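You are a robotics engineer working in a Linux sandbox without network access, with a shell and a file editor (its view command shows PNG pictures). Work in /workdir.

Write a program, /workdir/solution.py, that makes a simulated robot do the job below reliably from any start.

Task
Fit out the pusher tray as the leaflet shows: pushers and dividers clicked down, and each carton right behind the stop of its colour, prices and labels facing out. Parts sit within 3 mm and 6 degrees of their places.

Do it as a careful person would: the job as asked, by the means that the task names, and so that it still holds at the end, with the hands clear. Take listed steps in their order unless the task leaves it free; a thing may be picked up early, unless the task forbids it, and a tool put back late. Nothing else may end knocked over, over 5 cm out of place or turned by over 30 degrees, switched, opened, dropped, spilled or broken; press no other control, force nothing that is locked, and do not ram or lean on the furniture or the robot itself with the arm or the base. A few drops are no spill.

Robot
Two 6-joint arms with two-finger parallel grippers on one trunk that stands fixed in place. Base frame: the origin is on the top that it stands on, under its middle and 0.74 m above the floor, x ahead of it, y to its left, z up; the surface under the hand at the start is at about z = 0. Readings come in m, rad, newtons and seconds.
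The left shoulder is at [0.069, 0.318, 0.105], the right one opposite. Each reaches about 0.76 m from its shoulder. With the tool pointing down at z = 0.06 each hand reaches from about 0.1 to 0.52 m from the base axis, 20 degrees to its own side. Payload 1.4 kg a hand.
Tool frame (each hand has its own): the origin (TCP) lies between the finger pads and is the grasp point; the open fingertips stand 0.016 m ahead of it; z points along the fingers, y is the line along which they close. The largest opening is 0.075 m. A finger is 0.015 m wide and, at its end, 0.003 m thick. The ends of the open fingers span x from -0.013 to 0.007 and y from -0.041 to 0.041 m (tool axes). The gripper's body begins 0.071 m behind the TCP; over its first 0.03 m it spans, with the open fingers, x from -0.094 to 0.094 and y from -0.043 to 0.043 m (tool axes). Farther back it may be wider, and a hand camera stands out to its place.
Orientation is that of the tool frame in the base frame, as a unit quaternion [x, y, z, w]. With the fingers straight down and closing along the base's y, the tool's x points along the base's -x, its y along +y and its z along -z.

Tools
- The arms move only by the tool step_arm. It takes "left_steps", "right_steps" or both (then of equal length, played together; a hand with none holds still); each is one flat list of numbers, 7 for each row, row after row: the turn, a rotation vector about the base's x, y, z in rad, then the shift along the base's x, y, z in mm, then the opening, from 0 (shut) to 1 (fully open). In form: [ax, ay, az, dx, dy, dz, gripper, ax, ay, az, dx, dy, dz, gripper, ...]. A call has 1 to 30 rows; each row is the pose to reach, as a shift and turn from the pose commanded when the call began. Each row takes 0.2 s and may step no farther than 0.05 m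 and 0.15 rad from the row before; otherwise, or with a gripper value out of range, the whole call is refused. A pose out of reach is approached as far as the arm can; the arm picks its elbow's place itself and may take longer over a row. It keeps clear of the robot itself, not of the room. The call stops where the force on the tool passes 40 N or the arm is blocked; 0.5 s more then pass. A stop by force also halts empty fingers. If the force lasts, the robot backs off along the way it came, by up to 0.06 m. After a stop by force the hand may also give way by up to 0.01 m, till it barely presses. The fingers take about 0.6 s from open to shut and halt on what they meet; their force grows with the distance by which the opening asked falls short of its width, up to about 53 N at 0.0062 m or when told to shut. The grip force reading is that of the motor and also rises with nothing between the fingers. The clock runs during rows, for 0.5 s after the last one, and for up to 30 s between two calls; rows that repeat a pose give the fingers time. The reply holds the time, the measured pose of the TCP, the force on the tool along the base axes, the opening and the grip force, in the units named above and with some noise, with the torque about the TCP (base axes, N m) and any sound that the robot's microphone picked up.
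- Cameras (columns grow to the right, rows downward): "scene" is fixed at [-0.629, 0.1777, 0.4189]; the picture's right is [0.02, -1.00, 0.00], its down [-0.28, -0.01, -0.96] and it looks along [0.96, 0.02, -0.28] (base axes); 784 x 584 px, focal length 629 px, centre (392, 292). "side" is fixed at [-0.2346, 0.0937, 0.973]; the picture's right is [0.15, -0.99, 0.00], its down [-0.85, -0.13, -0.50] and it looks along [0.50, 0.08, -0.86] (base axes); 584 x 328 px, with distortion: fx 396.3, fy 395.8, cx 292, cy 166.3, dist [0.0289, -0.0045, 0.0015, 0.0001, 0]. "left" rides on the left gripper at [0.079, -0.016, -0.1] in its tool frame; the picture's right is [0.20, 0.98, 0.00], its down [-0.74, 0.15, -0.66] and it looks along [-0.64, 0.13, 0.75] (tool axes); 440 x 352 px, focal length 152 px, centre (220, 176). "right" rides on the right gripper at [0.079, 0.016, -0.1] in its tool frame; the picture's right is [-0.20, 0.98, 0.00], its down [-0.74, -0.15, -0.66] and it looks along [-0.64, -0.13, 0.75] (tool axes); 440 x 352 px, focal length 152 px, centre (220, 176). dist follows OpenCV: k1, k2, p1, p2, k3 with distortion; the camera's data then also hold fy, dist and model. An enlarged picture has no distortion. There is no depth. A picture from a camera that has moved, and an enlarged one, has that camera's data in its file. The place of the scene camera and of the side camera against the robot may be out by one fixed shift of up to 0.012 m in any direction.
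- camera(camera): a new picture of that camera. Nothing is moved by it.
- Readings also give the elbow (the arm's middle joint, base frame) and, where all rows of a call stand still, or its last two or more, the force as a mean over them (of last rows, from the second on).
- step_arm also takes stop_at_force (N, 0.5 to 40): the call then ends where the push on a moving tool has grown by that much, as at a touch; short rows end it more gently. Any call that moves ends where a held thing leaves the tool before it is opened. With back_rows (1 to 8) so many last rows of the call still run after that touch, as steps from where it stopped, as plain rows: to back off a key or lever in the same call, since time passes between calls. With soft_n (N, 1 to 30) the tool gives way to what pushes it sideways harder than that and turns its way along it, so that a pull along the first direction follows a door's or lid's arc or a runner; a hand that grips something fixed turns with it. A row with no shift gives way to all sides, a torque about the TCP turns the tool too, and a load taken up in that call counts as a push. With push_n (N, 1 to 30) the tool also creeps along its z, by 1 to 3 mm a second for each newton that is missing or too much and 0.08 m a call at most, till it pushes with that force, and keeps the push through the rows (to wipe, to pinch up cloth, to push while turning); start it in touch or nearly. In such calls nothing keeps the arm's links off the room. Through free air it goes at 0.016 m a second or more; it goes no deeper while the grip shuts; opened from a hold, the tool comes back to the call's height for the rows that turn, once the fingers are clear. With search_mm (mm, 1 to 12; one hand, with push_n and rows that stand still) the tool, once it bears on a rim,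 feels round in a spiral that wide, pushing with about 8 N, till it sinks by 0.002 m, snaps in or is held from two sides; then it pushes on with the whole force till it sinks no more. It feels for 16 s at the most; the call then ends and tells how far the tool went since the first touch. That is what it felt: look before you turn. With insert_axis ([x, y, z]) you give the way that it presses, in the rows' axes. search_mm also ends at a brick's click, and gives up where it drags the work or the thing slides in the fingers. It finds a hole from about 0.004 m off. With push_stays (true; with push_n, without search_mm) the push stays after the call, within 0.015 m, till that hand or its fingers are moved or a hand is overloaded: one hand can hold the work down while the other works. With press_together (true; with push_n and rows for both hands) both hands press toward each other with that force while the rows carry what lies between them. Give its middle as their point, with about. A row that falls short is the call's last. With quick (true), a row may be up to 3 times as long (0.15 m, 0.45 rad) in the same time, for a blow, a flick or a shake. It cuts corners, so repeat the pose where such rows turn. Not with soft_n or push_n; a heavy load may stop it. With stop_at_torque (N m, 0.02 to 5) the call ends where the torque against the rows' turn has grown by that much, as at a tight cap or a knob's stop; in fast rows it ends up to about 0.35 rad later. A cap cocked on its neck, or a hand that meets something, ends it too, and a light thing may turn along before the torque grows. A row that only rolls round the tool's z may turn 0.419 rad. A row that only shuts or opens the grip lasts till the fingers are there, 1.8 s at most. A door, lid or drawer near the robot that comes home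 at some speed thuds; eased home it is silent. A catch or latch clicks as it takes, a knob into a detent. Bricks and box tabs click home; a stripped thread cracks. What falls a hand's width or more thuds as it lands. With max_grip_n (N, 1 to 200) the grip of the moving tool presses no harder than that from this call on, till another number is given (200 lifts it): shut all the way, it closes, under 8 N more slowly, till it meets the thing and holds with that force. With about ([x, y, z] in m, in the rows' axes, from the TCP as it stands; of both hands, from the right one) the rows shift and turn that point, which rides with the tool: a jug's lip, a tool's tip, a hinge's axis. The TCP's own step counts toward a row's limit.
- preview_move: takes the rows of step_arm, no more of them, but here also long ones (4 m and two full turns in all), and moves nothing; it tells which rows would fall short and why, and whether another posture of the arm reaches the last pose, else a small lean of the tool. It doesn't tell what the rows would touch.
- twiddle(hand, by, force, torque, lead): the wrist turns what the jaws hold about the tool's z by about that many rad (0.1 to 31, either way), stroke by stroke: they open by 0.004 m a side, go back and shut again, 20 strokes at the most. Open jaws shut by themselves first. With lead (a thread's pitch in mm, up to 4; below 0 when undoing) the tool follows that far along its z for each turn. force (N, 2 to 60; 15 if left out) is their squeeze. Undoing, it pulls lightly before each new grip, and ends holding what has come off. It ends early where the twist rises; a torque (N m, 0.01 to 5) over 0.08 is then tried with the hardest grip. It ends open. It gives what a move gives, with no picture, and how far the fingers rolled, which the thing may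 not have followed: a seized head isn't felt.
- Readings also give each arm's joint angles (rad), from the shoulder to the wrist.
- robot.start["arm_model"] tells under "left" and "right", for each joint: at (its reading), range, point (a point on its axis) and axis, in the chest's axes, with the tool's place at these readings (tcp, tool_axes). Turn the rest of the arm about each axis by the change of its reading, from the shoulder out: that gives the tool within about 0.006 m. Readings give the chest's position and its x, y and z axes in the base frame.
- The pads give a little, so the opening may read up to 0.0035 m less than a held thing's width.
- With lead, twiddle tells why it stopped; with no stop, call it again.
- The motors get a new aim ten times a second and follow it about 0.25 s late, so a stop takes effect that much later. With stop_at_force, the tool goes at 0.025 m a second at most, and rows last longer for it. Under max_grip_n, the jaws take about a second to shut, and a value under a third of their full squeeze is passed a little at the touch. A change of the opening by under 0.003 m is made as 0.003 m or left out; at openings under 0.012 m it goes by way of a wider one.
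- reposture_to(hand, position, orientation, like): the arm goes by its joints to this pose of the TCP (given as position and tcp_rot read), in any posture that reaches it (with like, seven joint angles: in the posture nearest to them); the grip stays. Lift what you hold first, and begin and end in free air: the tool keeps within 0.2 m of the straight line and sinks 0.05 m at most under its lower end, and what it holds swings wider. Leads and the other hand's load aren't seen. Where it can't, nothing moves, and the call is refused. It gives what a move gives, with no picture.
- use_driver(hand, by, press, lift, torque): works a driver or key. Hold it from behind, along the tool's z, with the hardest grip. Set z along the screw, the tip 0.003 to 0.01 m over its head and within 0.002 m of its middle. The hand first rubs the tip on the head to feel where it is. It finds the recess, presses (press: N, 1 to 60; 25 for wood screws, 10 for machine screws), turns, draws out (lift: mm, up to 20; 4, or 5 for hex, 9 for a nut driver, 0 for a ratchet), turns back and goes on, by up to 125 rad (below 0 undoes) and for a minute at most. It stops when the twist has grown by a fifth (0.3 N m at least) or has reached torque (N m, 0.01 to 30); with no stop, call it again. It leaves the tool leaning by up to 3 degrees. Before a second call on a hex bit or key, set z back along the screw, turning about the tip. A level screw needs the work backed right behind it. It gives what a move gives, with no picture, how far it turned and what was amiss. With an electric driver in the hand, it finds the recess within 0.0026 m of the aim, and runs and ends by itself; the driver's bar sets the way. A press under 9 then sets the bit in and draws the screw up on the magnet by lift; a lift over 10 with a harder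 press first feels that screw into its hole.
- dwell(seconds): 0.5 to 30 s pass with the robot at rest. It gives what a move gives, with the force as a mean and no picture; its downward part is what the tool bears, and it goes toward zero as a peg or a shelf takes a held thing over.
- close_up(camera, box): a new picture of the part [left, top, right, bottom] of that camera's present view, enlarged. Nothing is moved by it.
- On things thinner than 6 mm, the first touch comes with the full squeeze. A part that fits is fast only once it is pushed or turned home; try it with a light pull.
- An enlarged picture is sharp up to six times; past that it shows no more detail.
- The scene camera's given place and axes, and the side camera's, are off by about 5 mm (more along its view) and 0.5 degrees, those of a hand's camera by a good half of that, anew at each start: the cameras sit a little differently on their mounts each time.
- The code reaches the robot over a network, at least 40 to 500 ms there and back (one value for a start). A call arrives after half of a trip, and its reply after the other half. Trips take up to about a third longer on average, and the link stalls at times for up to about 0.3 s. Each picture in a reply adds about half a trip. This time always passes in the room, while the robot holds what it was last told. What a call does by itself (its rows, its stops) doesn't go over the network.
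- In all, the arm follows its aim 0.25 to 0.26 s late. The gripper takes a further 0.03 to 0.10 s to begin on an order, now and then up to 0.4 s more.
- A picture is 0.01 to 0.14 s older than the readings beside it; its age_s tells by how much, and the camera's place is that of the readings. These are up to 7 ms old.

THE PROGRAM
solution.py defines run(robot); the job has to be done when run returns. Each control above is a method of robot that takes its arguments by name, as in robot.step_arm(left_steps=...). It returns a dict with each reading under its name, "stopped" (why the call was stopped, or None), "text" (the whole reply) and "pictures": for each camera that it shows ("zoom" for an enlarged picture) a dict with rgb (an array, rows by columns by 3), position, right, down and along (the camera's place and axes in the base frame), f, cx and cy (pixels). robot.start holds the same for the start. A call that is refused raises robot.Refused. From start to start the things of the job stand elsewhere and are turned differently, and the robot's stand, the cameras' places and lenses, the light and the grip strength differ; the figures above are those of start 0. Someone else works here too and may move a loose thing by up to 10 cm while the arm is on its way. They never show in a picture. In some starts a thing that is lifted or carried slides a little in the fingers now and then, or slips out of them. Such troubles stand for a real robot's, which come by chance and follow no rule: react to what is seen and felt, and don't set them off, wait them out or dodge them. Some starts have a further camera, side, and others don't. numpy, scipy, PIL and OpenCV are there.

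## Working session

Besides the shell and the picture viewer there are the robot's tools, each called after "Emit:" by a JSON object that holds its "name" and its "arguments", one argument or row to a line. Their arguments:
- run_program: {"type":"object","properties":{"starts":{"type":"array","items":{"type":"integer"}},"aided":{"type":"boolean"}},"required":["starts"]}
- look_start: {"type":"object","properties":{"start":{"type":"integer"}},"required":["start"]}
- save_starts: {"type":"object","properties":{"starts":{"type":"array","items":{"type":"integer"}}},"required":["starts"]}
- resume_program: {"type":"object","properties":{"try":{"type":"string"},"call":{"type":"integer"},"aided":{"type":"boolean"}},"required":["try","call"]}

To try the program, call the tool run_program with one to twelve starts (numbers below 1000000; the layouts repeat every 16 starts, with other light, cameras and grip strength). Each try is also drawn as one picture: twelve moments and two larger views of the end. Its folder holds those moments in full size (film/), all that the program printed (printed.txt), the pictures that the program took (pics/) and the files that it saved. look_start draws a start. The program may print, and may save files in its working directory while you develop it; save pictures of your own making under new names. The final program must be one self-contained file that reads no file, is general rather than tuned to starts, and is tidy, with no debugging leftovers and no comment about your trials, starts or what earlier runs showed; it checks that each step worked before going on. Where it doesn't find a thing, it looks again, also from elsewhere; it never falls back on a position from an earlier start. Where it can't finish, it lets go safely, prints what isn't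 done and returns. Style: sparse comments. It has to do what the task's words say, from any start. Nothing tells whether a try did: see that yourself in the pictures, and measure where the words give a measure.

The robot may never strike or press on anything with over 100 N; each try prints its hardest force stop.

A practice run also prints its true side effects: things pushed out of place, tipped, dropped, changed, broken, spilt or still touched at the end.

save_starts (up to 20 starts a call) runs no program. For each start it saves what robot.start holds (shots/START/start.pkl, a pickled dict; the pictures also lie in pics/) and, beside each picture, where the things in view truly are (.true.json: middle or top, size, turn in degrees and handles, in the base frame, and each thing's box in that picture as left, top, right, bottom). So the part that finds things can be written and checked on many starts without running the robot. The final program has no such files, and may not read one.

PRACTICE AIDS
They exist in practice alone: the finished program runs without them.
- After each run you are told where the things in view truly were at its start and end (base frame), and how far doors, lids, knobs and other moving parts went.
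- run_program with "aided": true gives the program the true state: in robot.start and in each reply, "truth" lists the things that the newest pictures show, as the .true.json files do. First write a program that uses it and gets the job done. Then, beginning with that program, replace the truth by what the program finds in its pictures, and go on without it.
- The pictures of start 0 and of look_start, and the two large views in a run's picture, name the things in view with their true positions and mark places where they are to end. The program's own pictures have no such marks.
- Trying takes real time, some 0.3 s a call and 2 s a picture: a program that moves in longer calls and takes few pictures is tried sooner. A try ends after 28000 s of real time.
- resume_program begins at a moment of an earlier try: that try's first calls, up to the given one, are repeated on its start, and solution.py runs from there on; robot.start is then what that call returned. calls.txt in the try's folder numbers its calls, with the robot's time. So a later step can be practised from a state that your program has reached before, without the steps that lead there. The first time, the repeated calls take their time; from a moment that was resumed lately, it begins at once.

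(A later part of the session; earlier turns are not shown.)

```bash
cd /workdir && cat src/60_hands.py
```

```text
# ---------------------------------------------------------------- handling the parts

POKES = np.array([turn(z=yaw * DEG) @ turn(y=tilt * DEG) @ turn(z=roll * DEG) @ turn(x=PI) @ shift(0.002, 0, -0.016)
                  for yaw in range(0, 360, 30) for tilt in (0, 15, 30, 45) for roll in (0, 90, 180, 270)])


class Hands(Survey):
    """The single steps: pick up, put down, hand over and press home."""

    may_slide = True

    def look_at(self, arm, thing):
        shot = self.shoot(arm)
        shot.enlarge_on(place(thing.T, thing.shape.corners))
        return shot

    def confirm(self, thing, shot):
        """Where the shot has a resting thing, for the hand that took it."""
        fit = best_fit(shot.views(self.scene(thing))[::-1], thing.shape, nearby(thing.T, 5 * MM),
                       lambda S: belief(S, 0.006, 0.002, 0.012, 0.06), 5)
        log('   confirm', thing.name, '%.2f' % fit.score, round(fit.seen), offset(thing.T, fit.T) * U)  #D
        keep('confirm', shot, fit)  #D
        if fit.score < 0.4:
            thing.leave(None)
            raise Trouble(f'the {thing.name} is not where it was')
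        if self.review([shot], [t for t in self.loose(thing.T[None, :3, 3], 0.15) if t is not thing]):
            raise Trouble(f'something near the {thing.name} has moved')
        return fit

    def check_grip(self, thing, shots):
        """Fits a held thing, which may have slid between the pads. Tells by how much it has."""
        arm, before = thing.arm, thing.T
        if not arm.holds(thing.grasp):
            raise Trouble(f'the {thing.name} has slipped out')
        H, views = arm.tool(), [view for shot in shots for view in shot.views(self.scene(thing))][::-1]

        def prior(T):
            A = adjoint(inv(H) @ T)
            return T, A.T @ np.diag(np.array([0.003, 0.0015, 0.003, 0.012, 0.04, 0.012]) ** -2) @ A

        fit = Fit(views, thing.shape, before, prior(before), (3.5, 2.5, 2, 1.5, 1, 0.7))
        if fit.score < max(0.55, thing.match - 0.12):
            starts = [H @ shift(x * MM, 0, z * MM) @ turn(y=a * DEG) @ thing.grip
                      for x in (-7, 0, 7) for z in (-6, 0, 6, 12) for a in (0, -8, 8, -17, 17, -28, 28)]
            other = best_fit(views, thing.shape, starts, prior, 5)
            fit = other if other.score > max(fit.score + 0.1, 0.5) else fit
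        log('   grip', '%.2f' % fit.score, round(fit.seen), offset(inv(thing.grip), inv(fit.T) @ H) * U, 'gap %.1f' % (arm.gap * 1e3))  #D
        keep('grip', shots, fit)  #D
        thing.match = fit.score
        thing.regrip(inv(H) @ (fit.T if fit.score > 0.35 else before))
        return thing.kind.distance(before, thing.T)

    def shut(self, arm, grasp, thing):
        arm.send([arm.aim] * 4, 0.0, grasp.squeeze)
        log('   shut gap %.1f' % (arm.gap * 1e3), arm.force)  #D
        if not arm.holds(grasp):
            arm.part(grasp.opening)
            raise Trouble(f'the {arm.side} hand did not get hold of the {thing.name}')

    def close_on(self, arm, grasp, thing, T):
        arm.settle(shift(z=0.03) @ T, 3 * MM, 2)
        arm.creep_to(T)
        self.shut(arm, grasp, thing)

    def withdraw(self, arm, opening):
        """Lets go and rises clear."""
        arm.part(opening)
        arm.creep(shift(z=0.03) @ arm.tool(), stride=0.003)

    def pick(self, thing, arm, grasp, skew):
        opening = widened(grasp.opening, skew)
        self.descend(arm, shift(z=0.07) @ levelled(thing.T @ grasp.G, opening, skew)[0], opening)
        shot = self.look_at(arm, thing)
        fit = self.confirm(thing, shot)
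        self.sightings.append(Sighting(shot, thing.spot, fit))
        X = fit.T @ grasp.G
        self.close_on(arm, grasp, thing, levelled(X, opening, skew)[0])
        in_tray = TRAY.distance(place(inv(self.tray.T) @ thing.T, thing.shape.corners)).min() < 5 * MM
        thing.home = thing.home if in_tray else thing.T
        raised = (arm.tool() - X)[2, 3] * (not skew)
        thing.take(arm, grasp, inv(shift(z=raised) @ X) @ fit.T)
        arm.creep(shift(z=0.05 if in_tray else 0.022) @ arm.tool(), stride=0.002)
        self.ascend(arm)
        self.check_grip(thing, [self.look_at(arm, thing)])

    def put(self, thing, X):
        """Puts a thing down, unless it has slid so far that this has to be planned anew."""
        arm = thing.arm
        self.descend(arm, shift(z=0.05) @ X @ inv(thing.grip))
        if self.check_grip(thing, [self.look_at(arm, thing)]) > 8 * MM:
            return
        T = X @ inv(thing.grip)
        arm.settle(shift(z=0.02) @ T, 4 * MM, 1)
        arm.creep_to(shift(z=0.004) @ T)
        arm.creep(shift(z=-0.004) @ T, 0.5 * (arm.aim - arm.q))
        opening = thing.grasp.opening
        thing.leave(Spot(thing.kind.settled(thing.T)))
        self.withdraw(arm, opening)
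        self.ascend(arm)

    def hand_over(self, thing, X, taker, grasp):
        giver = thing.arm
        self.park(taker)
        self.travel(giver, giver.joints(X @ inv(thing.grip)))
        giver.settle(X @ inv(thing.grip), 4 * MM, 1)
        if self.check_grip(thing, [self.look_at(giver, thing)]) > 8 * MM:
            return
        self.travel(taker, taker.joints(thing.T @ grasp.G @ shift(z=-0.07)), grasp.opening)
        shot = self.look_at(taker, thing)
        fit = best_fit(shot.views(self.scene(thing))[::-1], thing.shape, nearby(thing.T, 6 * MM, (-6 * MM, 0, 6 * MM)),
                       lambda S: belief(S, 0.006, 0.006, 0.025, 0.025), 5)
        log('   offered', '%.2f' % fit.score, round(fit.seen), offset(thing.T, fit.T) * U)  #D
        keep('offered', shot, fit)  #D
        T = (fit.T if fit.score > 0.35 else thing.T) @ grasp.G
        try:
            taker.settle(T @ shift(z=-0.035), 2.5 * MM)
            taker.creep_to(T, 2 * MM)
            self.shut(taker, grasp, thing)
        except Trouble:
            taker.creep(T @ shift(z=-0.07), stride=0.004)
            raise
        opening = thing.grasp.opening
        thing.take(taker, grasp, inv(grasp.G))
        giver.part(opening)
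        giver.creep(giver.tool() @ shift(z=-0.07), stride=0.004)
        self.check_grip(thing, [self.look_at(taker, thing)])
        self.travel(giver, self.rest_posture(giver))

    def elbow_room(self):
        """The shift of the tray, well under 5 cm, that takes the stops' slots away from the arms' feet; or None."""
        ways = np.array([(d * np.cos(a), d * np.sin(a), 0) for d in (0, 0.022, 0.03, 0.038) for a in np.arange(24) * PI / 12])
        X = shifted(self.tray.T, ways)
        slots = carried(X, np.array([seat.at[:3, 3] for seat in STAGES[2]]))
        far = np.min([np.linalg.norm(slots - arm.foot, axis=2) for arm in self.arms], axis=(0, 2))
        clear = room([(X, TRAY)], self.scene(self.tray) + self.fixtures())
        cost = (0.132 - far).clip(0) + 0.4 * np.linalg.norm(ways, axis=1) + (0.02 - clear).clip(0) + (clear < 0.008)
        return ways[cost.argmin()] if far[0] < 0.118 and ways[cost.argmin()].any() else None

    def slide_tray(self):
        """Draws the empty tray along by its rear rail. That is done once at the most."""
        tray, way, planner = self.tray, self.elbow_room(), Planner(self, self.tray, [])
        if way is None or planner.picks[0].min() == np.inf or len(tray.failed_holds) > 3:
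            self.may_slide = False
            return
        arm, grasp = planner.holds[planner.picks[0].argmin()]
        tray.failed_holds.append((arm, grasp))
        self.descend(arm, shift(z=0.07) @ tray.T @ grasp.G, grasp.opening)
        self.close_on(arm, grasp, tray, self.tray_fit(self.look_at(arm, tray)) @ grasp.G)
        start, self.may_slide = arm.tool(), False
        arm.creep(shift(*way) @ start)
        log('   slid', way * 1e3, (arm.tool() - start)[:3, 3] * 1e3, arm.force)  #D
        self.tray_moved(arm.tool() @ inv(start) @ tray.T)
        self.withdraw(arm, grasp.opening)
        self.ascend(arm)
        self.tray_fit(self.look_at(arm, tray))

    def seat_shot(self, arm, seat):
        shot, long = self.shoot(arm), seat.kind.shape.radius > 0.08
        for P in place(inv(shot.C) @ self.tray.T @ seat.at, [(0, -0.085, 0.01), (0, 0.085, 0.01)] if long else [(0, 0, 0.025)]):
            if shot.wide.shows(P, 10) and shot.wide.pixel(P)[1] < 0.68 * shot.wide.size[1]:
                shot.enlarge(shot.wide.pixel(P), shot.wide.size / (3 if long else 2.5))
        return shot

    def listen(self, arm, thing):
        """A snap tells that the part is home; a pop, that some part has come loose."""
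        if 'pop' in arm.heard:
            for part in self.fixed():
                part.presses_due = part.seat.buttons[:1]
        if arm.snapped and thing.seat.buttons:
            thing.presses_due, thing.clicked = [], True
        arm.heard = set()

    def misfit(self, thing, shots):
        """None if the part sits right in shots that are aligned with the tray; else its fit."""
        S, middle = thing.T, frame(thing.shape.middle)
        starts = [S @ shift(0, y, z) for y, z in ((0, 0), (0.005, 0), (0.01, 0), (-0.004, 0), (0, 0.005), (0, 0.01))]
        views = [view for shot in shots for view in shot.views(self.scene(thing))][::-1]
        seated = Fit(views, thing.shape, S, belief(S, 0.003, 0.001, 0.015, 0.03), (2.5, 2, 1.5, 1, 0.7))
        fit = best_fit(views, thing.shape, starts, lambda T: belief(T, 0.003, 0.002, 0.04, 0.04), 4) if views else seated
        fit = fit if fit.score > seated.score + 0.1 else seated
        off = offset(S @ middle, fit.T @ middle)
        log('   seated?', thing.name, '%.2f' % seated.score, '%.2f' % fit.score, round(fit.seen), off * U)  #D
        keep('seated', shots, fit)  #D
        near = np.linalg.norm(off[:3]) < (5 if thing.seat.buttons else 2.3) * MM and np.linalg.norm(off[3:]) < 4.5 * DEG
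        return None if fit.seen < 25 or near and fit.score > 0.3 else fit

    def check_seat(self, thing, shots):
        """A part counts as loose again if it doesn't sit right, also with a further look."""
        fit = self.misfit(thing, shots)
        if fit and len(shots) < 2:
            fit = self.misfit(thing, shots + self.aligned(self.inspect(place(thing.T, thing.shape.corners), 1), self.tray.T))
        if fit:
            thing.leave(Spot(fit.T) if fit.score > 0.45 else None)
            raise Trouble(f'the {thing.name} does not sit right')

    def poke(self, thing, button):
        """The arm and the pose of its shut fingers for pressing on a part."""
        pokes, options = POKES[np.abs(POKES[:, 0, 0]) > 0.98] if thing.kind is DIVIDER_KIND else POKES, []
        for arm in self.arms:
            Q = np.array([arm.joints(shift(z=z) @ thing.T @ button @ pokes) for z in (0, 0.014, 0.04)])
            cost, space = strain(arm, Q) + 0.4 * np.abs(Q[0] - arm.q).sum(1), self.space(arm, parked=True)
            options += [(cost[i], arm, button @ pokes[i]) for i in np.argsort(cost)[:60]
                        if cost[i] < np.inf and space.clearance(Q[1:, i], 0.0).min() > 0.007]
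        if not options:
            raise Trouble(f'no fingertip gets to the {thing.name}')
        return min(options, key=lambda option: option[0])[1:]

    def press(self, thing):
        """Presses a part home, at the next of its buttons."""
        button, *thing.presses_due = thing.presses_due
        arm, poke = self.poke(thing, button)
        self.descend(arm, shift(z=0.045) @ thing.T @ poke, 0.0)
        shot = self.seat_shot(arm, thing.seat)
        tray = self.tray_fit(shot)
        S, shot.correction = tray @ thing.seat.at, self.tray.T @ inv(tray)
        if not thing.clicked:
            self.check_seat(thing, [shot])
        if apart(arm.tool(), S @ poke)[0] > 0.06:
            self.descend(arm, shift(z=0.045) @ S @ poke, 0.0)
        arm.heard = set()
        arm.settle(shift(z=0.014) @ S @ poke, 2.5 * MM, 2)
        arm.creep(shift(z=-0.002) @ S @ poke)
        arm.bear((S @ button)[:3, 3], 36)
        self.listen(arm, thing)
        arm.creep(shift(z=0.03) @ S @ poke, stride=0.004)
        self.ascend(arm)


class Fitting:
    """Brings a held part into its seat by sight. A small part is watched by the other hand's camera as well."""

    PROBES = [(0, 0), (0, 0), (0.9, 0), (-0.9, 0), (0, 1.2), (0, -1.2), (0.9, -1.2), (-0.9, 1.2)]

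    def __init__(self, hands, thing, seat, X):
        self.hands, self.thing, self.seat, self.arm = hands, thing, seat, thing.arm
        self.S, self.watcher = hands.tray.T @ seat.at, None
        self.flip = inv(self.S) @ X

    def posture(self, E):
        return self.seat.posture(self.arm, self.S, E, self.flip @ inv(self.thing.grip))

    def over(self, E):
        return self.arm.tool(self.posture(E))

    def post_watcher(self):
        hands, corners = self.hands, self.thing.shape.corners
        space = hands.space(hands.other(self.arm))
        space.obstacles += self.arm.body(self.posture(np.eye(4)), OPEN)
        P = np.vstack([place(T, corners) for T in (self.S @ self.seat.entry[0], self.S @ self.seat.entry[-1])])
        q, _ = hands.outlook(space, P, np.ones(len(P)), normal=self.S[:3, 1])
        if q is not None:
            with suppress(NoWay):
                hands.travel(space.arm, q, OPEN)
                self.watcher = space.arm

    def shots(self):
        """What both cameras see, as the holding hand has the tray."""
        hands, shot = self.hands, self.hands.seat_shot(self.arm, self.seat)
        tray = hands.tray_fit(shot)
        self.S = tray @ self.seat.at
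        return [shot] + hands.aligned([hands.look_at(self.watcher, self.thing)] if self.watcher else [], tray)

    def look(self):
        """Finds the seat and the part anew. Tells how far the part has slid in the fingers."""
        thing, shots = self.thing, self.shots()
        slid = self.hands.check_grip(thing, shots)
        if thing.kind.marks and thing.match > 0.5:
            flip, margin = facing(thing.kind, thing.T, shots, self.hands.scene(thing))
            log('   facing', flip is thing.kind.flips[0], round(margin, 1))  #D
            if margin > 3 and flip is not thing.kind.flips[0]:
                thing.regrip(thing.grip @ flip)
                raise Trouble(f'the {thing.name} is the wrong way round')
        return slid

    def line_up(self, E, within):
        self.arm.settle(self.over(E), 2.5 * MM, 2)
        for _ in range(2):
            self.look()
            if self.arm.miss(self.over(E)) > within:
                self.arm.settle(self.over(E), within)
            if self.seat.push or self.arm.miss(self.over(E)) < within:
                break

    def thread(self):
        """Brings a carton's foot in between the dividers, and on to just over its place."""
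        above, between, last = self.seat.entry
        for _ in range(4):
            self.line_up(above, 1.3 * MM)
            self.arm.creep(self.over(between))
            if self.look() < 3.5 * MM and apart(self.arm.tool(), self.over(between))[0] < 7 * MM:
                self.arm.creep_to(self.over(last @ shift(0, 0.003, 0.002)), 5 * MM)
                return self.line_up(last, 1.0 * MM)
            self.arm.creep(self.over(above))
        raise Trouble(f'the {self.thing.name} does not go in')

    def insert(self):
        """Lowers the part into its slots. If it lands on a rim, it is tried again a little to the side."""
        arm, (*before, last) = self.arm, self.seat.entry
        for E in before:
            self.line_up(E, 2 * MM)
            arm.creep_to(self.over(last))
        for x, y in self.PROBES:
            probe = shift(x * MM, y * MM)
            self.line_up(probe @ last, 1.2 * MM)
            T = self.over(probe)
            for depth in (0.001, 0.005):
                arm.creep(shift(z=-depth) @ T)
                height = (arm.tool() - T)[2, 3]
                log('   lower', depth, (arm.tool() - T)[:3, 3] * 1e3, offset(T, arm.tool())[3:] / DEG, arm.force, arm.heard)  #D
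                if height < 4.5 * MM:
                    return
                if height > 6.5 * MM:
                    break
            arm.creep(self.over(last))
        arm.creep(self.over(self.seat.entry[0]))
        raise Trouble(f'the {self.thing.name} does not go in')

    def run(self):
        hands, thing, seat, arm = self.hands, self.thing, self.seat, self.arm
        hands.descend(arm, self.over(shift(z=0.025) @ seat.entry[0]))
        if not seat.buttons:
            self.post_watcher()
        self.look()
        arm.heard = set()
        if seat.push:
            self.insert()
            if not arm.snapped:
                arm.bear(arm.tool()[:3, 3], seat.push)
        else:
            self.thread()
        opening = thing.grasp.parting
        thing.leave(hands.tray.spot, seat)
        thing.presses_due = seat.buttons
        hands.listen(arm, thing)
        hands.withdraw(arm, opening)
        if not seat.buttons:
            arm.move(hands.ladder(arm, arm.tool(arm.aim), arm.gap)[:3])
            shots = self.shots()
            for shot in shots:
                shot.correction = thing.T @ inv(self.S) @ shot.correction
            hands.check_seat(thing, shots)
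        hands.ascend(arm)
```

```bash
cd /workdir && cat src/70_job.py src/55_plan.py
```

```text
# ---------------------------------------------------------------- the job

class Job(Hands):
    def free(self, seats):
        return [seat for seat in seats if not any(t.seat is seat for t in self.things)]

    def hindrance(self, thing, seat, seats):
        """How hard the seats of other kinds are to get at with this one filled."""
        spot, total = thing.spot, 0.0
        thing.spot, thing.seat = self.tray.spot, seat
        for other in seats:
            if other.kind is not thing.kind:
                later = next(t for t in self.things if t.kind is other.kind)
                total += min(Planner(self, later, [other]).ends[1].min(), 30)
        thing.spot, thing.seat = spot, None
        return total

    def cheapest(self, seats, most=np.inf):
        """The cost of the best plan for one of the seats, its thing and the seats open to that."""
        best = most, None, None
        for thing in self.things:
            goals = [seat for seat in seats if seat.kind is thing.kind]
            if goals and thing.spot and not thing.seat:
                extra = self.hindrance(thing, goals[0], seats) / 2
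                plan = Planner(self, thing, goals).search(best[0] - extra)
                if plan:
                    best = plan[0] + extra, thing, goals
        return best

    def choose(self, seats):
        """The next thing to move and where to: into the tray, or out of the way of what is to go there."""
        cost, *choice = self.cheapest(seats)
        wanted = [t for t in self.loose() if any(seat.kind is t.kind for seat in seats)]
        P = np.array([t.T[:3, 3] for t in wanted] + [(self.tray.T @ seat.at)[:3, 3] for seat in seats])
        for blocker in self.loose(P, 0.16) if cost > 8 else ():
            if blocker.kind in CARTON_KINDS.values() or blocker.kind is DIVIDER_KIND:
                spot, blocker.spot = blocker.spot, None
                relieved = self.cheapest(seats, min(cost, 30) - 3.5)
                blocker.spot = spot
                if relieved[1]:
                    spots = self.free_spots(blocker, 400)
                    away = cdist(spots[:, :3, 3], np.vstack([P, self.tray.T[:3, 3]])).min(1) > 0.22
                    spots = spots[away][np.argsort(np.linalg.norm((spots[away] - spot.T)[:, :3, 3], axis=1))[:24]]
                    plan = len(spots) and Planner(self, blocker, list(spots)).search(cost - relieved[0])
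                    if plan:
                        cost, choice = relieved[0] + max(plan[0], 3.5), (blocker, list(spots))
        if not choice[0]:
            raise Trouble('no way was found to fit the next part')
        return choice

    def carry(self, thing, goals):
        for _ in range(8):
            plan = Planner(self, thing, goals).search()
            if not plan:
                raise Trouble(f'no way was found for the {thing.name}')
            _, ((arm, grasp, X, how), *rest), skew = plan
            log('STEP', thing.name, 'held' if thing.arm else thing.T[:3, 3] * 1e3, '%.1f' % plan[0], show(plan[1]), round(skew / DEG))  #D
            hold = rest[0][:2] if thing.arm and rest and how == 'air' else (arm, grasp)
            try:
                if not thing.arm:
                    self.pick(thing, arm, grasp, skew)
                elif isinstance(how, Seat):
                    return Fitting(self, thing, how, X).run()
                elif rest and how == 'air':
                    self.hand_over(thing, X, *hold)
                else:
                    self.put(thing, X)
            except Trouble:
                thing.failed_holds += [hold] * (thing.T is not None)
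                raise
            if not (rest or thing.arm):
                return
            checkpoint(self)  #D

    def recover(self):
        for arm in self.arms:
            if arm.load:
                arm.send([arm.aim] * 3, 0.0)
                if not arm.holds(arm.load.grasp):
                    arm.load.leave(None)
            elif arm.gap > arm.opening + 1.5 * MM:
                arm.part(min(OPEN, arm.gap + 0.011))
            self.ascend(arm)

    def set_aside(self, thing):
        self.carry(thing, [thing.home] + list(self.free_spots(thing, 30) if thing.kind not in STOP_KINDS.values() else []))

    def advance(self):
        """Does the next thing that is to be done. False when there is none."""
        held = [t for t in self.things if t.arm]
        unclicked = [t for t in self.things if t.seat and t.seat.buttons and (t.presses_due or not t.clicked)]
        seats = next(filter(None, map(self.free, STAGES)), [])
        if held:
            goals = [seat for seat in seats if seat.kind is held[0].kind]
            if goals and not unclicked and Planner(self, held[0], goals).search():
                self.carry(held[0], goals)
            else:
                self.set_aside(held[0])
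        elif unclicked and unclicked[0].presses_due:
            self.press(unclicked[0])
        elif unclicked:
            unclicked[0].leave(Spot(unclicked[0].T))
            raise Trouble(f'the {unclicked[0].name} does not click')
        elif self.may_slide:
            self.slide_tray()
        elif seats:
            self.seek()
            self.carry(*self.choose(seats))
            adjust(self.arms, self.sightings)
        else:
            shots = self.inspect(place(self.tray.T, CARTONS['blue'].corners + (0, -0.073, 0)), 2)
            shots = self.aligned(shots, self.tray.T)
            for thing in self.things:
                if thing.seat and not thing.seat.buttons:
                    self.check_seat(thing, shots)
            return False
        return True

    def let_go(self, arm):
        """Puts down what the arm still holds; failing that, lowers it where it is until it bears on something."""
        with suppress(Trouble):
            self.set_aside(arm.load)
        with suppress(Trouble):
            while arm.load and self.space(arm).height(arm.q[None])[0] > 2 * MM:
                arm.creep_to(shift(z=-0.01) @ arm.tool())
        if arm.load:
            arm.load.leave(None)
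            self.withdraw(arm, min(OPEN, arm.gap + 0.02))

    def work(self):
        setbacks, shaken = 0, False
        while setbacks < 25:
            checkpoint(self)  #D
            try:
                if shaken:
                    self.recover()
                shaken = False
                if self.table is None:
                    self.survey()
                elif not self.advance():
                    break
            except (Trouble, self.robot.Refused) as trouble:
                print(f'Trying again: {trouble}.')
                log('TROUBLE', trouble); halt(self)  #D
                setbacks, shaken = setbacks + 1, True

    def finish(self):
        for arm in self.arms:
            with suppress(Trouble, self.robot.Refused):
                if arm.load:
                    self.let_go(arm)
                self.park(arm)
        left = [seat.kind.name for seats in STAGES for seat in self.free(seats)]
        print('Not in the tray: ' + ', '.join(left) + '.' if left else 'All parts are in the tray.')


def run(robot):
    job = Job(robot)
    try:
        job.work()
    finally:
        job.finish()
# ---------------------------------------------------------------- choosing grasps

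class Seat:
    """A place in the tray, the offsets by which a part comes in, the height up to which it has to stay upright and the
    points where it is pressed to click (mm); and how hard the hand that holds it pushes (N)."""

    def __init__(self, kind, at, entry, push=0, buttons=(), upright=30):
        self.kind, self.at, self.push, self.upright = kind, shift(*np.array(at) * MM), push, upright * MM
        self.entry, self.buttons = ([shift(*np.array(p) * MM) for p in points] for points in (entry, buttons))

    def posture(self, arm, S, E, G):
        X = S @ E
        return arm.leaning(X @ G, X[:3, 3]) if E[2, 3] > self.upright else arm.joints(X @ G)


def stages():
    walls, lanes = lane_places()
    return [[Seat(PUSHER_KIND, (x, 0, FLOOR), [(0, 0, 16)], 8, [(0, -12, 10), (0, -68, 10), (0, 67, 34), (0, -12, 10)])
             for x in lanes],
            [Seat(DIVIDER_KIND, (x, 0, FLOOR), [(aside, 0, 82), (0, 0, 16)], 35, [(0, y, 52) for y in (0, -62, 62, 0)])
             for x, aside in zip(walls, (-5, 2, 2, 0))],
            [Seat(STOP_KINDS[c], (x, -90.7, FLOOR), [(0, 0, 21)], 11) for x, c in zip(lanes, LANES)],
            [Seat(CARTON_KINDS[c], (x, -73, 22.3), [(0, 30, 49), (0, 30, 34), (0, 0.3, 6)], upright=50)
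             for x, c in zip(lanes, LANES)]]


STAGES = stages()
DONE, ONWARD = -2, -1


def levelled(T, gap, skew=0.0):
    """Tool poses set to close level (or at a skew) and raised off the table; and whether that took but little."""
    y = unit(T[..., :3, 1] * (1, 1, 0) + (1e-6, 0, 0))
    x = unit(np.cross(y, T[..., :3, 2]) + (0, 1e-6, 0))
    if skew:
        axis = np.cross(y, UP)
        x, y = (v * np.cos(skew) + np.cross(axis, v) * np.sin(skew)
                + axis * (axis * v).sum(-1, keepdims=True) * (1 - np.cos(skew)) for v in (x, y))
    L = T.copy()
    L[..., :3, :3] = np.stack([x, y, np.cross(x, y)], -1)
    L = shifted(L, 8 * MM * (T - L)[..., :3, 2])
    lift = np.maximum(0, -carried(L, np.array([(-0.011, 0, 0.016), (0.007, 0, 0.016)]))[..., 2].min(-1))
    L = shifted(L, lift[..., None] * UP)
    return L, (np.abs(T[..., 2, 1]) < 0.25) & (lift < 7 * MM) & (L[..., 2, 2] < -0.2) & (lowest(fingers(L, gap)) > -0.5 * MM)


def widened(opening, skew):
    return np.minimum(OPEN, opening + 0.028 * abs(skew))


def strain(arm, Q, grace=0.0):
    """What the first of the postures costs, with all of them within the joints' range."""
    margin = slack(Q) + grace
    tool = forward(Q[0])[3][..., 2, :3]
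    cost = 2 * (1 - margin[0] / 0.25).clip(0) ** 2 + (1 - margin.min(0) / 0.06).clip(0)
    cost += 0.8 * (1 + tool[..., 2]) + 1.5 * (tool @ arm.mount[:3, 2] + 0.7).clip(0)
    return np.where(margin.min(0) > 0.02, cost, np.inf)


class Planner:
    """Finds the cheapest chain of grasps that takes a thing to a goal, by way of the table or from hand to hand.

    A hold is an arm with a grasp. The goals are seats, or poses on the table."""

    def __init__(self, world, thing, goals):
        self.world, self.thing, self.goals = world, thing, goals
        self.grasps = thing.kind.grasps + ([thing.grasp] if thing.arm else [])
        self.G, self.opening, self.parting, cost = (
            np.array([getattr(g, name) for g in self.grasps]) for name in ('G', 'opening', 'parting', 'cost'))
        self.grace = np.array([bool(thing.arm) and g is thing.grasp for g in self.grasps])
        self.extra = {arm: cost.copy() for arm in world.arms}
        for arm, grasp in thing.failed_holds:
            D = inv(grasp.G) @ self.G
            self.extra[arm] += 2.0 * (np.linalg.norm(D[:, :3, 3], axis=1) < 0.012) * (D.trace(0, 1, 2) > 3.96)
        self.holds = list(itertools.product(world.arms, self.grasps))
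        self.spaces = {arm: world.space(arm, thing, parked=True) for arm in world.arms}
        self.checked = set()

    def tightness(self, arm, Q, gap, cost, least, ample):
        """Adds to the costs for postures that come close to something."""
        i = np.flatnonzero(np.isfinite(cost))
        if len(i):
            clear = self.spaces[arm].clearance(Q[:, i].reshape(-1, 6), np.tile(gap[i], len(Q)), True)
            clear = clear.reshape(len(Q), -1).min(0) + 2 * MM * self.grace[i]
            cost[i] += np.where(clear > least, 4 * (1 - clear / ample).clip(0) ** 2, np.inf)
        return cost

    def on_table(self, arm, X, skew=0.0, k=slice(None)):
        T, fine = levelled(X @ self.G[k], widened(self.opening[k], skew), skew)
        high = shifted(T, 0.07 * UP)
        Q = np.array([arm.joints(T), arm.joints(shifted(T, 0.03 * UP)), arm.leaning(high, high[..., :3, 3])])
        return Q, np.where(fine, strain(arm, Q) + self.extra[arm][k], np.inf)

    def in_air(self, arm, X, k=slice(None)):
        Q = np.array([arm.joints(X @ self.G[k] @ shift(z=-back)) for back in (0, 0.03, 0.07)])
        margin = slack(Q).min(0)
        cost = 2 * (1 - margin / 0.3).clip(0) ** 2 + 0.5 * (1 + (X @ self.G[k])[..., 2, 2])
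        return Q, np.where(margin > 0.08, cost + self.extra[arm][k], np.inf)

    def table_cost(self, arm, X, skew=0.0):
        Q, cost = self.on_table(arm, X, skew)
        return self.tightness(arm, Q, widened(self.opening, skew), cost + abs(skew) * 4, 2 * MM, 15 * MM)

    @cached_property
    def picks(self):
        """What it costs to pick the thing up with each hold, and the skew for it. A standing divider gives way."""
        X = self.thing.T
        skews = np.array([0, -12, 12, -24, 24, -36, 36] if self.thing.kind is DIVIDER_KIND and X[2, 2] > 0.9 else [0]) * DEG
        cost = np.array([np.concatenate([self.table_cost(arm, X, skew) for arm in self.world.arms]) for skew in skews])
        return cost.min(0), skews[cost.argmin(0)]

    def seat_cost(self, arm, S, seat, flip):
        G = flip @ self.G
        Q = np.array([seat.posture(arm, S, E, G) for E in [np.eye(4), *seat.entry, shift(z=0.04)]])
        cost = np.where(levelled(S @ G, self.parting)[1], strain(arm, Q, 0.02 * self.grace) + self.extra[arm], np.inf)
        return self.tightness(arm, Q, self.parting, cost, 0.5 * MM, 8 * MM)

    @cached_property
    def ends(self):
        """The ways to finish as (goal, the thing's pose there), and what each costs with each hold."""
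        kind, ends, costs = self.thing.kind, [], []
        for goal in self.goals:
            for F in kind.flips[:2 if kind is DIVIDER_KIND else 1]:
                seat = isinstance(goal, Seat)
                X = self.world.tray.T @ goal.at if seat else goal
                ends.append((goal, X @ F))
                costs.append(np.concatenate([self.seat_cost(arm, X, goal, F) if seat else self.table_cost(arm, X @ F)
                                             for arm in self.world.arms]))
        return ends, np.array(costs)

    @cached_property
    def stations(self):
        """Poses for a change of grasp, whether each is in the air, and what each costs with each hold."""
        world, rng = self.world, np.random.default_rng(len(self.thing.failed_holds))
        spots = world.free_spots(self.thing, 300) if self.thing.kind not in STOP_KINDS.values() else np.zeros((0, 4, 4))
        P = rng.uniform((0.14, -0.15, 0.17), (0.42, 0.2, 0.34), (3000, 3))
        P = P[np.min([shape.distance(place(inv(T), P)) for T, shape in world.fixtures()], axis=0) > 0.12][:1200]
        air = np.array([frame(p, R) for p, R in zip(P, Rotation.random(len(P), rng).as_matrix())])
        air = air @ frame(-self.thing.shape.middle)
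        cost = [np.vstack([way(arm, X)[1] + toll for way, poses, toll in ((self.on_table, spots, 1.5), (self.in_air, air, 3))
                           for X in np.array_split(poses[:, None], 24)]) for arm in world.arms]
        return np.concatenate([spots, air]), np.arange(len(cost[0])) >= len(spots), np.hstack(cost)

    def fellows(self, n):
        """The holds that can take the thing from hold n in the air."""
        arm, grasp = self.holds[n]
        other = self.world.other(arm)
        if arm not in grasp.mates:
            count, hand = len(self.thing.kind.grasps), arm.hand(grasp.G, grasp.parting)
            grasp.mates[arm] = room(other.hand(self.G[:count], self.opening[:count]), hand, 3) > 7 * MM
        mates = np.append(grasp.mates[arm], False)[:len(self.grasps)]
        return np.concatenate([mates & (a is other) for a in self.world.arms])

    def posture(self, s, n):
        X, aloft, _ = self.stations
        arm, grasp = self.holds[n]
        return (self.in_air if aloft[s] else self.on_table)(arm, X[s], k=n % len(self.grasps))[0], grasp.opening

    def works(self, s, n, m):
        """Checks a change from hold n to hold m; what fails is struck from the costs."""
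        _, aloft, cost = self.stations
        for k in (n, m):
            if (s, k) not in self.checked and cost[s, k] < np.inf:
                self.checked.add((s, k))
                if self.spaces[self.holds[k][0]].clearance(*self.posture(s, k), True).min() < 0.016:
                    cost[s, k] = np.inf
            if cost[s, k] == np.inf:
                return False
        for j, k in ((n, m), (m, n)) if aloft[s] else ():
            (Q, gap), other = self.posture(s, k), self.holds[k][0]
            if Space(self.holds[j][0], other.body(Q[0], gap)).clearance(*self.posture(s, j)).min() < 4 * MM:
                cost[s, m] = np.inf
                return False
        return True

    def search(self, most=np.inf):
        """The plan's cost and its steps as (arm, grasp, pose at which it ends, how), or None."""
        thing, (ends, finish) = self.thing, self.ends
        if thing.arm:
            begin = np.array([0 if hold == (thing.arm, thing.grasp) else np.inf for hold in self.holds])
        else:
            begin = self.picks[0]
        last = finish.min(0)
        guess = np.minimum(last, last.min() + 3)
        heap = sorted((c + guess[n], c, n, -1, -1) for n, c in enumerate(begin) if c + guess[n] < np.inf)
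        reached, checks = {}, 0

        def offer(n, targets):
            _, aloft, cost = self.stations
            s = np.flatnonzero(cost[:, n] < np.inf)
            total = cost[s, n, None] + cost[np.ix_(s, targets)]
            total[np.ix_(aloft[s], ~self.fellows(n)[targets])] = np.inf
            for k in np.flatnonzero(total.min(0, initial=np.inf) < np.inf):
                c = reached[n][0] + total[:, k].min()
                heapq.heappush(heap, (c + guess[targets[k]], c, targets[k], n, s[total[:, k].argmin()]))

        while heap and heap[0][0] < most and checks < 600:
            _, c, m, n, s = heapq.heappop(heap)
            if m == DONE:
                goal, X = ends[finish[:, n].argmin()]
                steps = [(*self.holds[n], X, goal)]
                while reached[n][1] >= 0:
                    _, n, s = reached[n]
                    steps.insert(0, (*self.holds[n], self.stations[0][s], 'air' if self.stations[1][s] else 'table'))
                return c, steps, 0.0 if thing.arm else self.picks[1][n]
            if m == ONWARD:
                offer(n, [k for k in range(len(self.holds)) if k not in reached])
            elif m not in reached:
                checks += n >= 0
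                if n >= 0 and not self.works(s, n, m):
                    offer(n, [m])
                    continue
                reached[m] = c, n, s
                heapq.heappush(heap, (c + last[m], c + last[m], DONE, m, -1))
                heapq.heappush(heap, (c + last.min() + 3, c, ONWARD, m, -1))
        return None
```

```bash
cd /workdir; grep -n -E "STEP|TROUBLE|seated\?" runs/026_start48/log.txt | cut -c1-220 | tail -60
```

```text
53: 294 c184 STEP pusher [300.7  24.    0. ] 3.6 r[0,67,28 w25 t15] 0
63: 328 c196 STEP pusher held 1.5 r[-0,67,26 w25 t15] 0
74: 402 c221    seated? pusher 0.69 0.69 241 [ 1.6  0.1  2.7 -0.9  0.4 -0.2]
81: 424 c230 STEP pusher [277.2 -62.2   0. ] 9.9 r[0,-3,18 w28 t15]table l[0,63,28 w25 t15] 0
91: 455 c244 STEP pusher held 3.8 r[0,-5,22 w28 t15]table l[0,63,28 w25 t15] 0
96: 487 c255 STEP pusher [166.5 -56.5   0. ] 0.8 l[0,63,28 w25 t15] 0
105: 515 c268 STEP pusher held 0.5 l[-0,64,27 w25 t15] 0
116: 563 c288    seated? pusher 0.89 0.89 165 [ 0.3  0.   2.  -0.5  0.1  0.1]
124: 587 c298 STEP pusher [ 257.7 -174.7    0. ] 9.8 r[0,-45,18 w28 t0]table l[0,63,28 w25 t15] 0
132: 615 c312 STEP pusher held 3.8 r[0,-45,19 w28 t0]table l[0,63,28 w25 t15] 0
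139: 643 c325 STEP pusher [ 160.6 -130.8    0. ] 0.8 l[0,63,28 w25 t15] 0
147: 670 c337 TROUBLE the left arm did not get to the end of its move
155: 687 c352 STEP pusher [ 155.6 -145.1    0. ] 4.8 l[0,63,28 w25 t15] 0
164: 721 c367 STEP pusher held 2.3 l[-1,63,27 w25 t14] 0
174: 761 c387    seated? pusher 0.65 0.65 233 [ 0.9  0.1  2.2 -0.8  0.6 -0.1]
182: 783 c399 STEP divider [549.9 229.6   0. ] 1.1 l[0,-27,42 w3 t15] 0
193: 806 c412 STEP divider held 0.2 l[-1,-28,42 w3 t15] 0
210: 867 c438 STEP divider [581.2 283.9   0. ] 1.2 l[0,-4,41 w3 t30] 0
221: 891 c451 STEP divider held 0.6 l[-0,-4,44 w3 t30] 0
240: 961 c477 STEP divider [588.  337.5   0. ] 1.8 l[0,-27,42 w3 t15] 12
248: 983 c488 STEP divider held 0.2 l[0,-28,42 w3 t15] 0
297:1259 c562 STEP divider [662.8 367.1   0. ] 3.7 l[0,-4,41 w3 t30] 24
305:1286 c575 STEP divider held 0.6 l[0,-8,41 w3 t30] 0
323:1345 c600 STEP blue stop [407.  470.1  12. ] 0.5 l[2,0,42 w4 t15] 0
333:1371 c611 STEP blue stop held 0.2 l[3,-1,42 w4 t15] 0
348:1425 c636    seated? blue stop 0.73 0.73 110 [-0.3  0.  -0.3 -0.3  0.1 -0.2]
350:1426 c637 STEP green stop [440.3 542.7  12. ] 0.5 l[2,0,42 w4 t15] 0
360:1458 c651 STEP green stop held 0.2 l[2,-1,40 w4 t15] 0
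372:1505 c665 TROUBLE the left arm did not get to the end of its move
374:1512 c667 STEP green stop held 2.3 l[2,-1,39 w4 t14] 0
390:1592 c696    seated? green stop 0.69 0.69 97 [ 0.4 -0.  -0.1  0.1  0.1 -0.1]
392:1594 c697 STEP red stop [372.8 399.7  12. ] 1.4 l[13,0,42 w4 t0] 0
400:1622 c710 STEP red stop held 0.3 l[14,-2,40 w4 t1] 0
415:1674 c735    seated? red stop 0.74 0.74 77 [-0.3 -0.  -0.3 -0.   0.3 -0.2]
417:1676 c736 STEP red carton [168.  52.   0.] 0.3 l[-0,0,56 w30 t0] 0
428:1708 c751 STEP red carton held 0.7 l[-1,-1,52 w30 t1] 0
451:1773 c784    seated? red carton 0.64 0.64 122 [ 1.9  0.6 -0.4  0.1 -0.1  0. ]
453:1774 c785 STEP green carton [190.1 224.4   0. ] 0.4 l[2,0,85 w30 t15] 0
461:1797 c797 STEP green carton held 0.2 l[3,-1,84 w30 t16] 0
484:1859 c830    seated? green carton 0.69 0.69 134 [ 1.7  0.9  0.  -0.2  0.3 -0.6]
486:1859 c830 STEP blue carton [ 66.9 112.8   0. ] 0.7 l[-0,0,85 w30 t0] 0
495:1886 c844 STEP blue carton held 0.1 l[-2,-1,83 w30 t1] 0
519:1951 c878    seated? blue carton 0.71 0.71 138 [ 0.4  1.3 -0.3  0.   0.1 -0.7]
523:1963 c886    seated? red carton 0.75 0.75 77 [ 2.1  0.8  0.1  0.2 -0.   0.7]
524:1963 c886    seated? green carton 0.72 0.72 122 [ 1.6  1.2  0.3  0.   0.3 -0.9]
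525:1963 c886    seated? blue carton 0.71 0.71 102 [ 0.7  1.8  0.1  0.1  0.2 -0.9]
526:1964 c886    seated? red stop 0.50 0.50 41 [-0.1 -0.1  0.1  0.1  0.  -0.3]
527:1964 c886    seated? green stop 0.65 0.65 47 [-0.3 -2.3  0.1  0.1 -0.1 -0.1]
528:1964 c886 TROUBLE the green stop does not sit right
530:1964 c886 TROUBLE no way was found to fit the next part
532:1964 c886 TROUBLE no way was found to fit the next part
534:1964 c886 TROUBLE no way was found to fit the next part
536:1964 c886 TROUBLE no way was found to fit the next part
538:1964 c886 TROUBLE no way was found to fit the next part
540:1964 c886 TROUBLE no way was found to fit the next part
```

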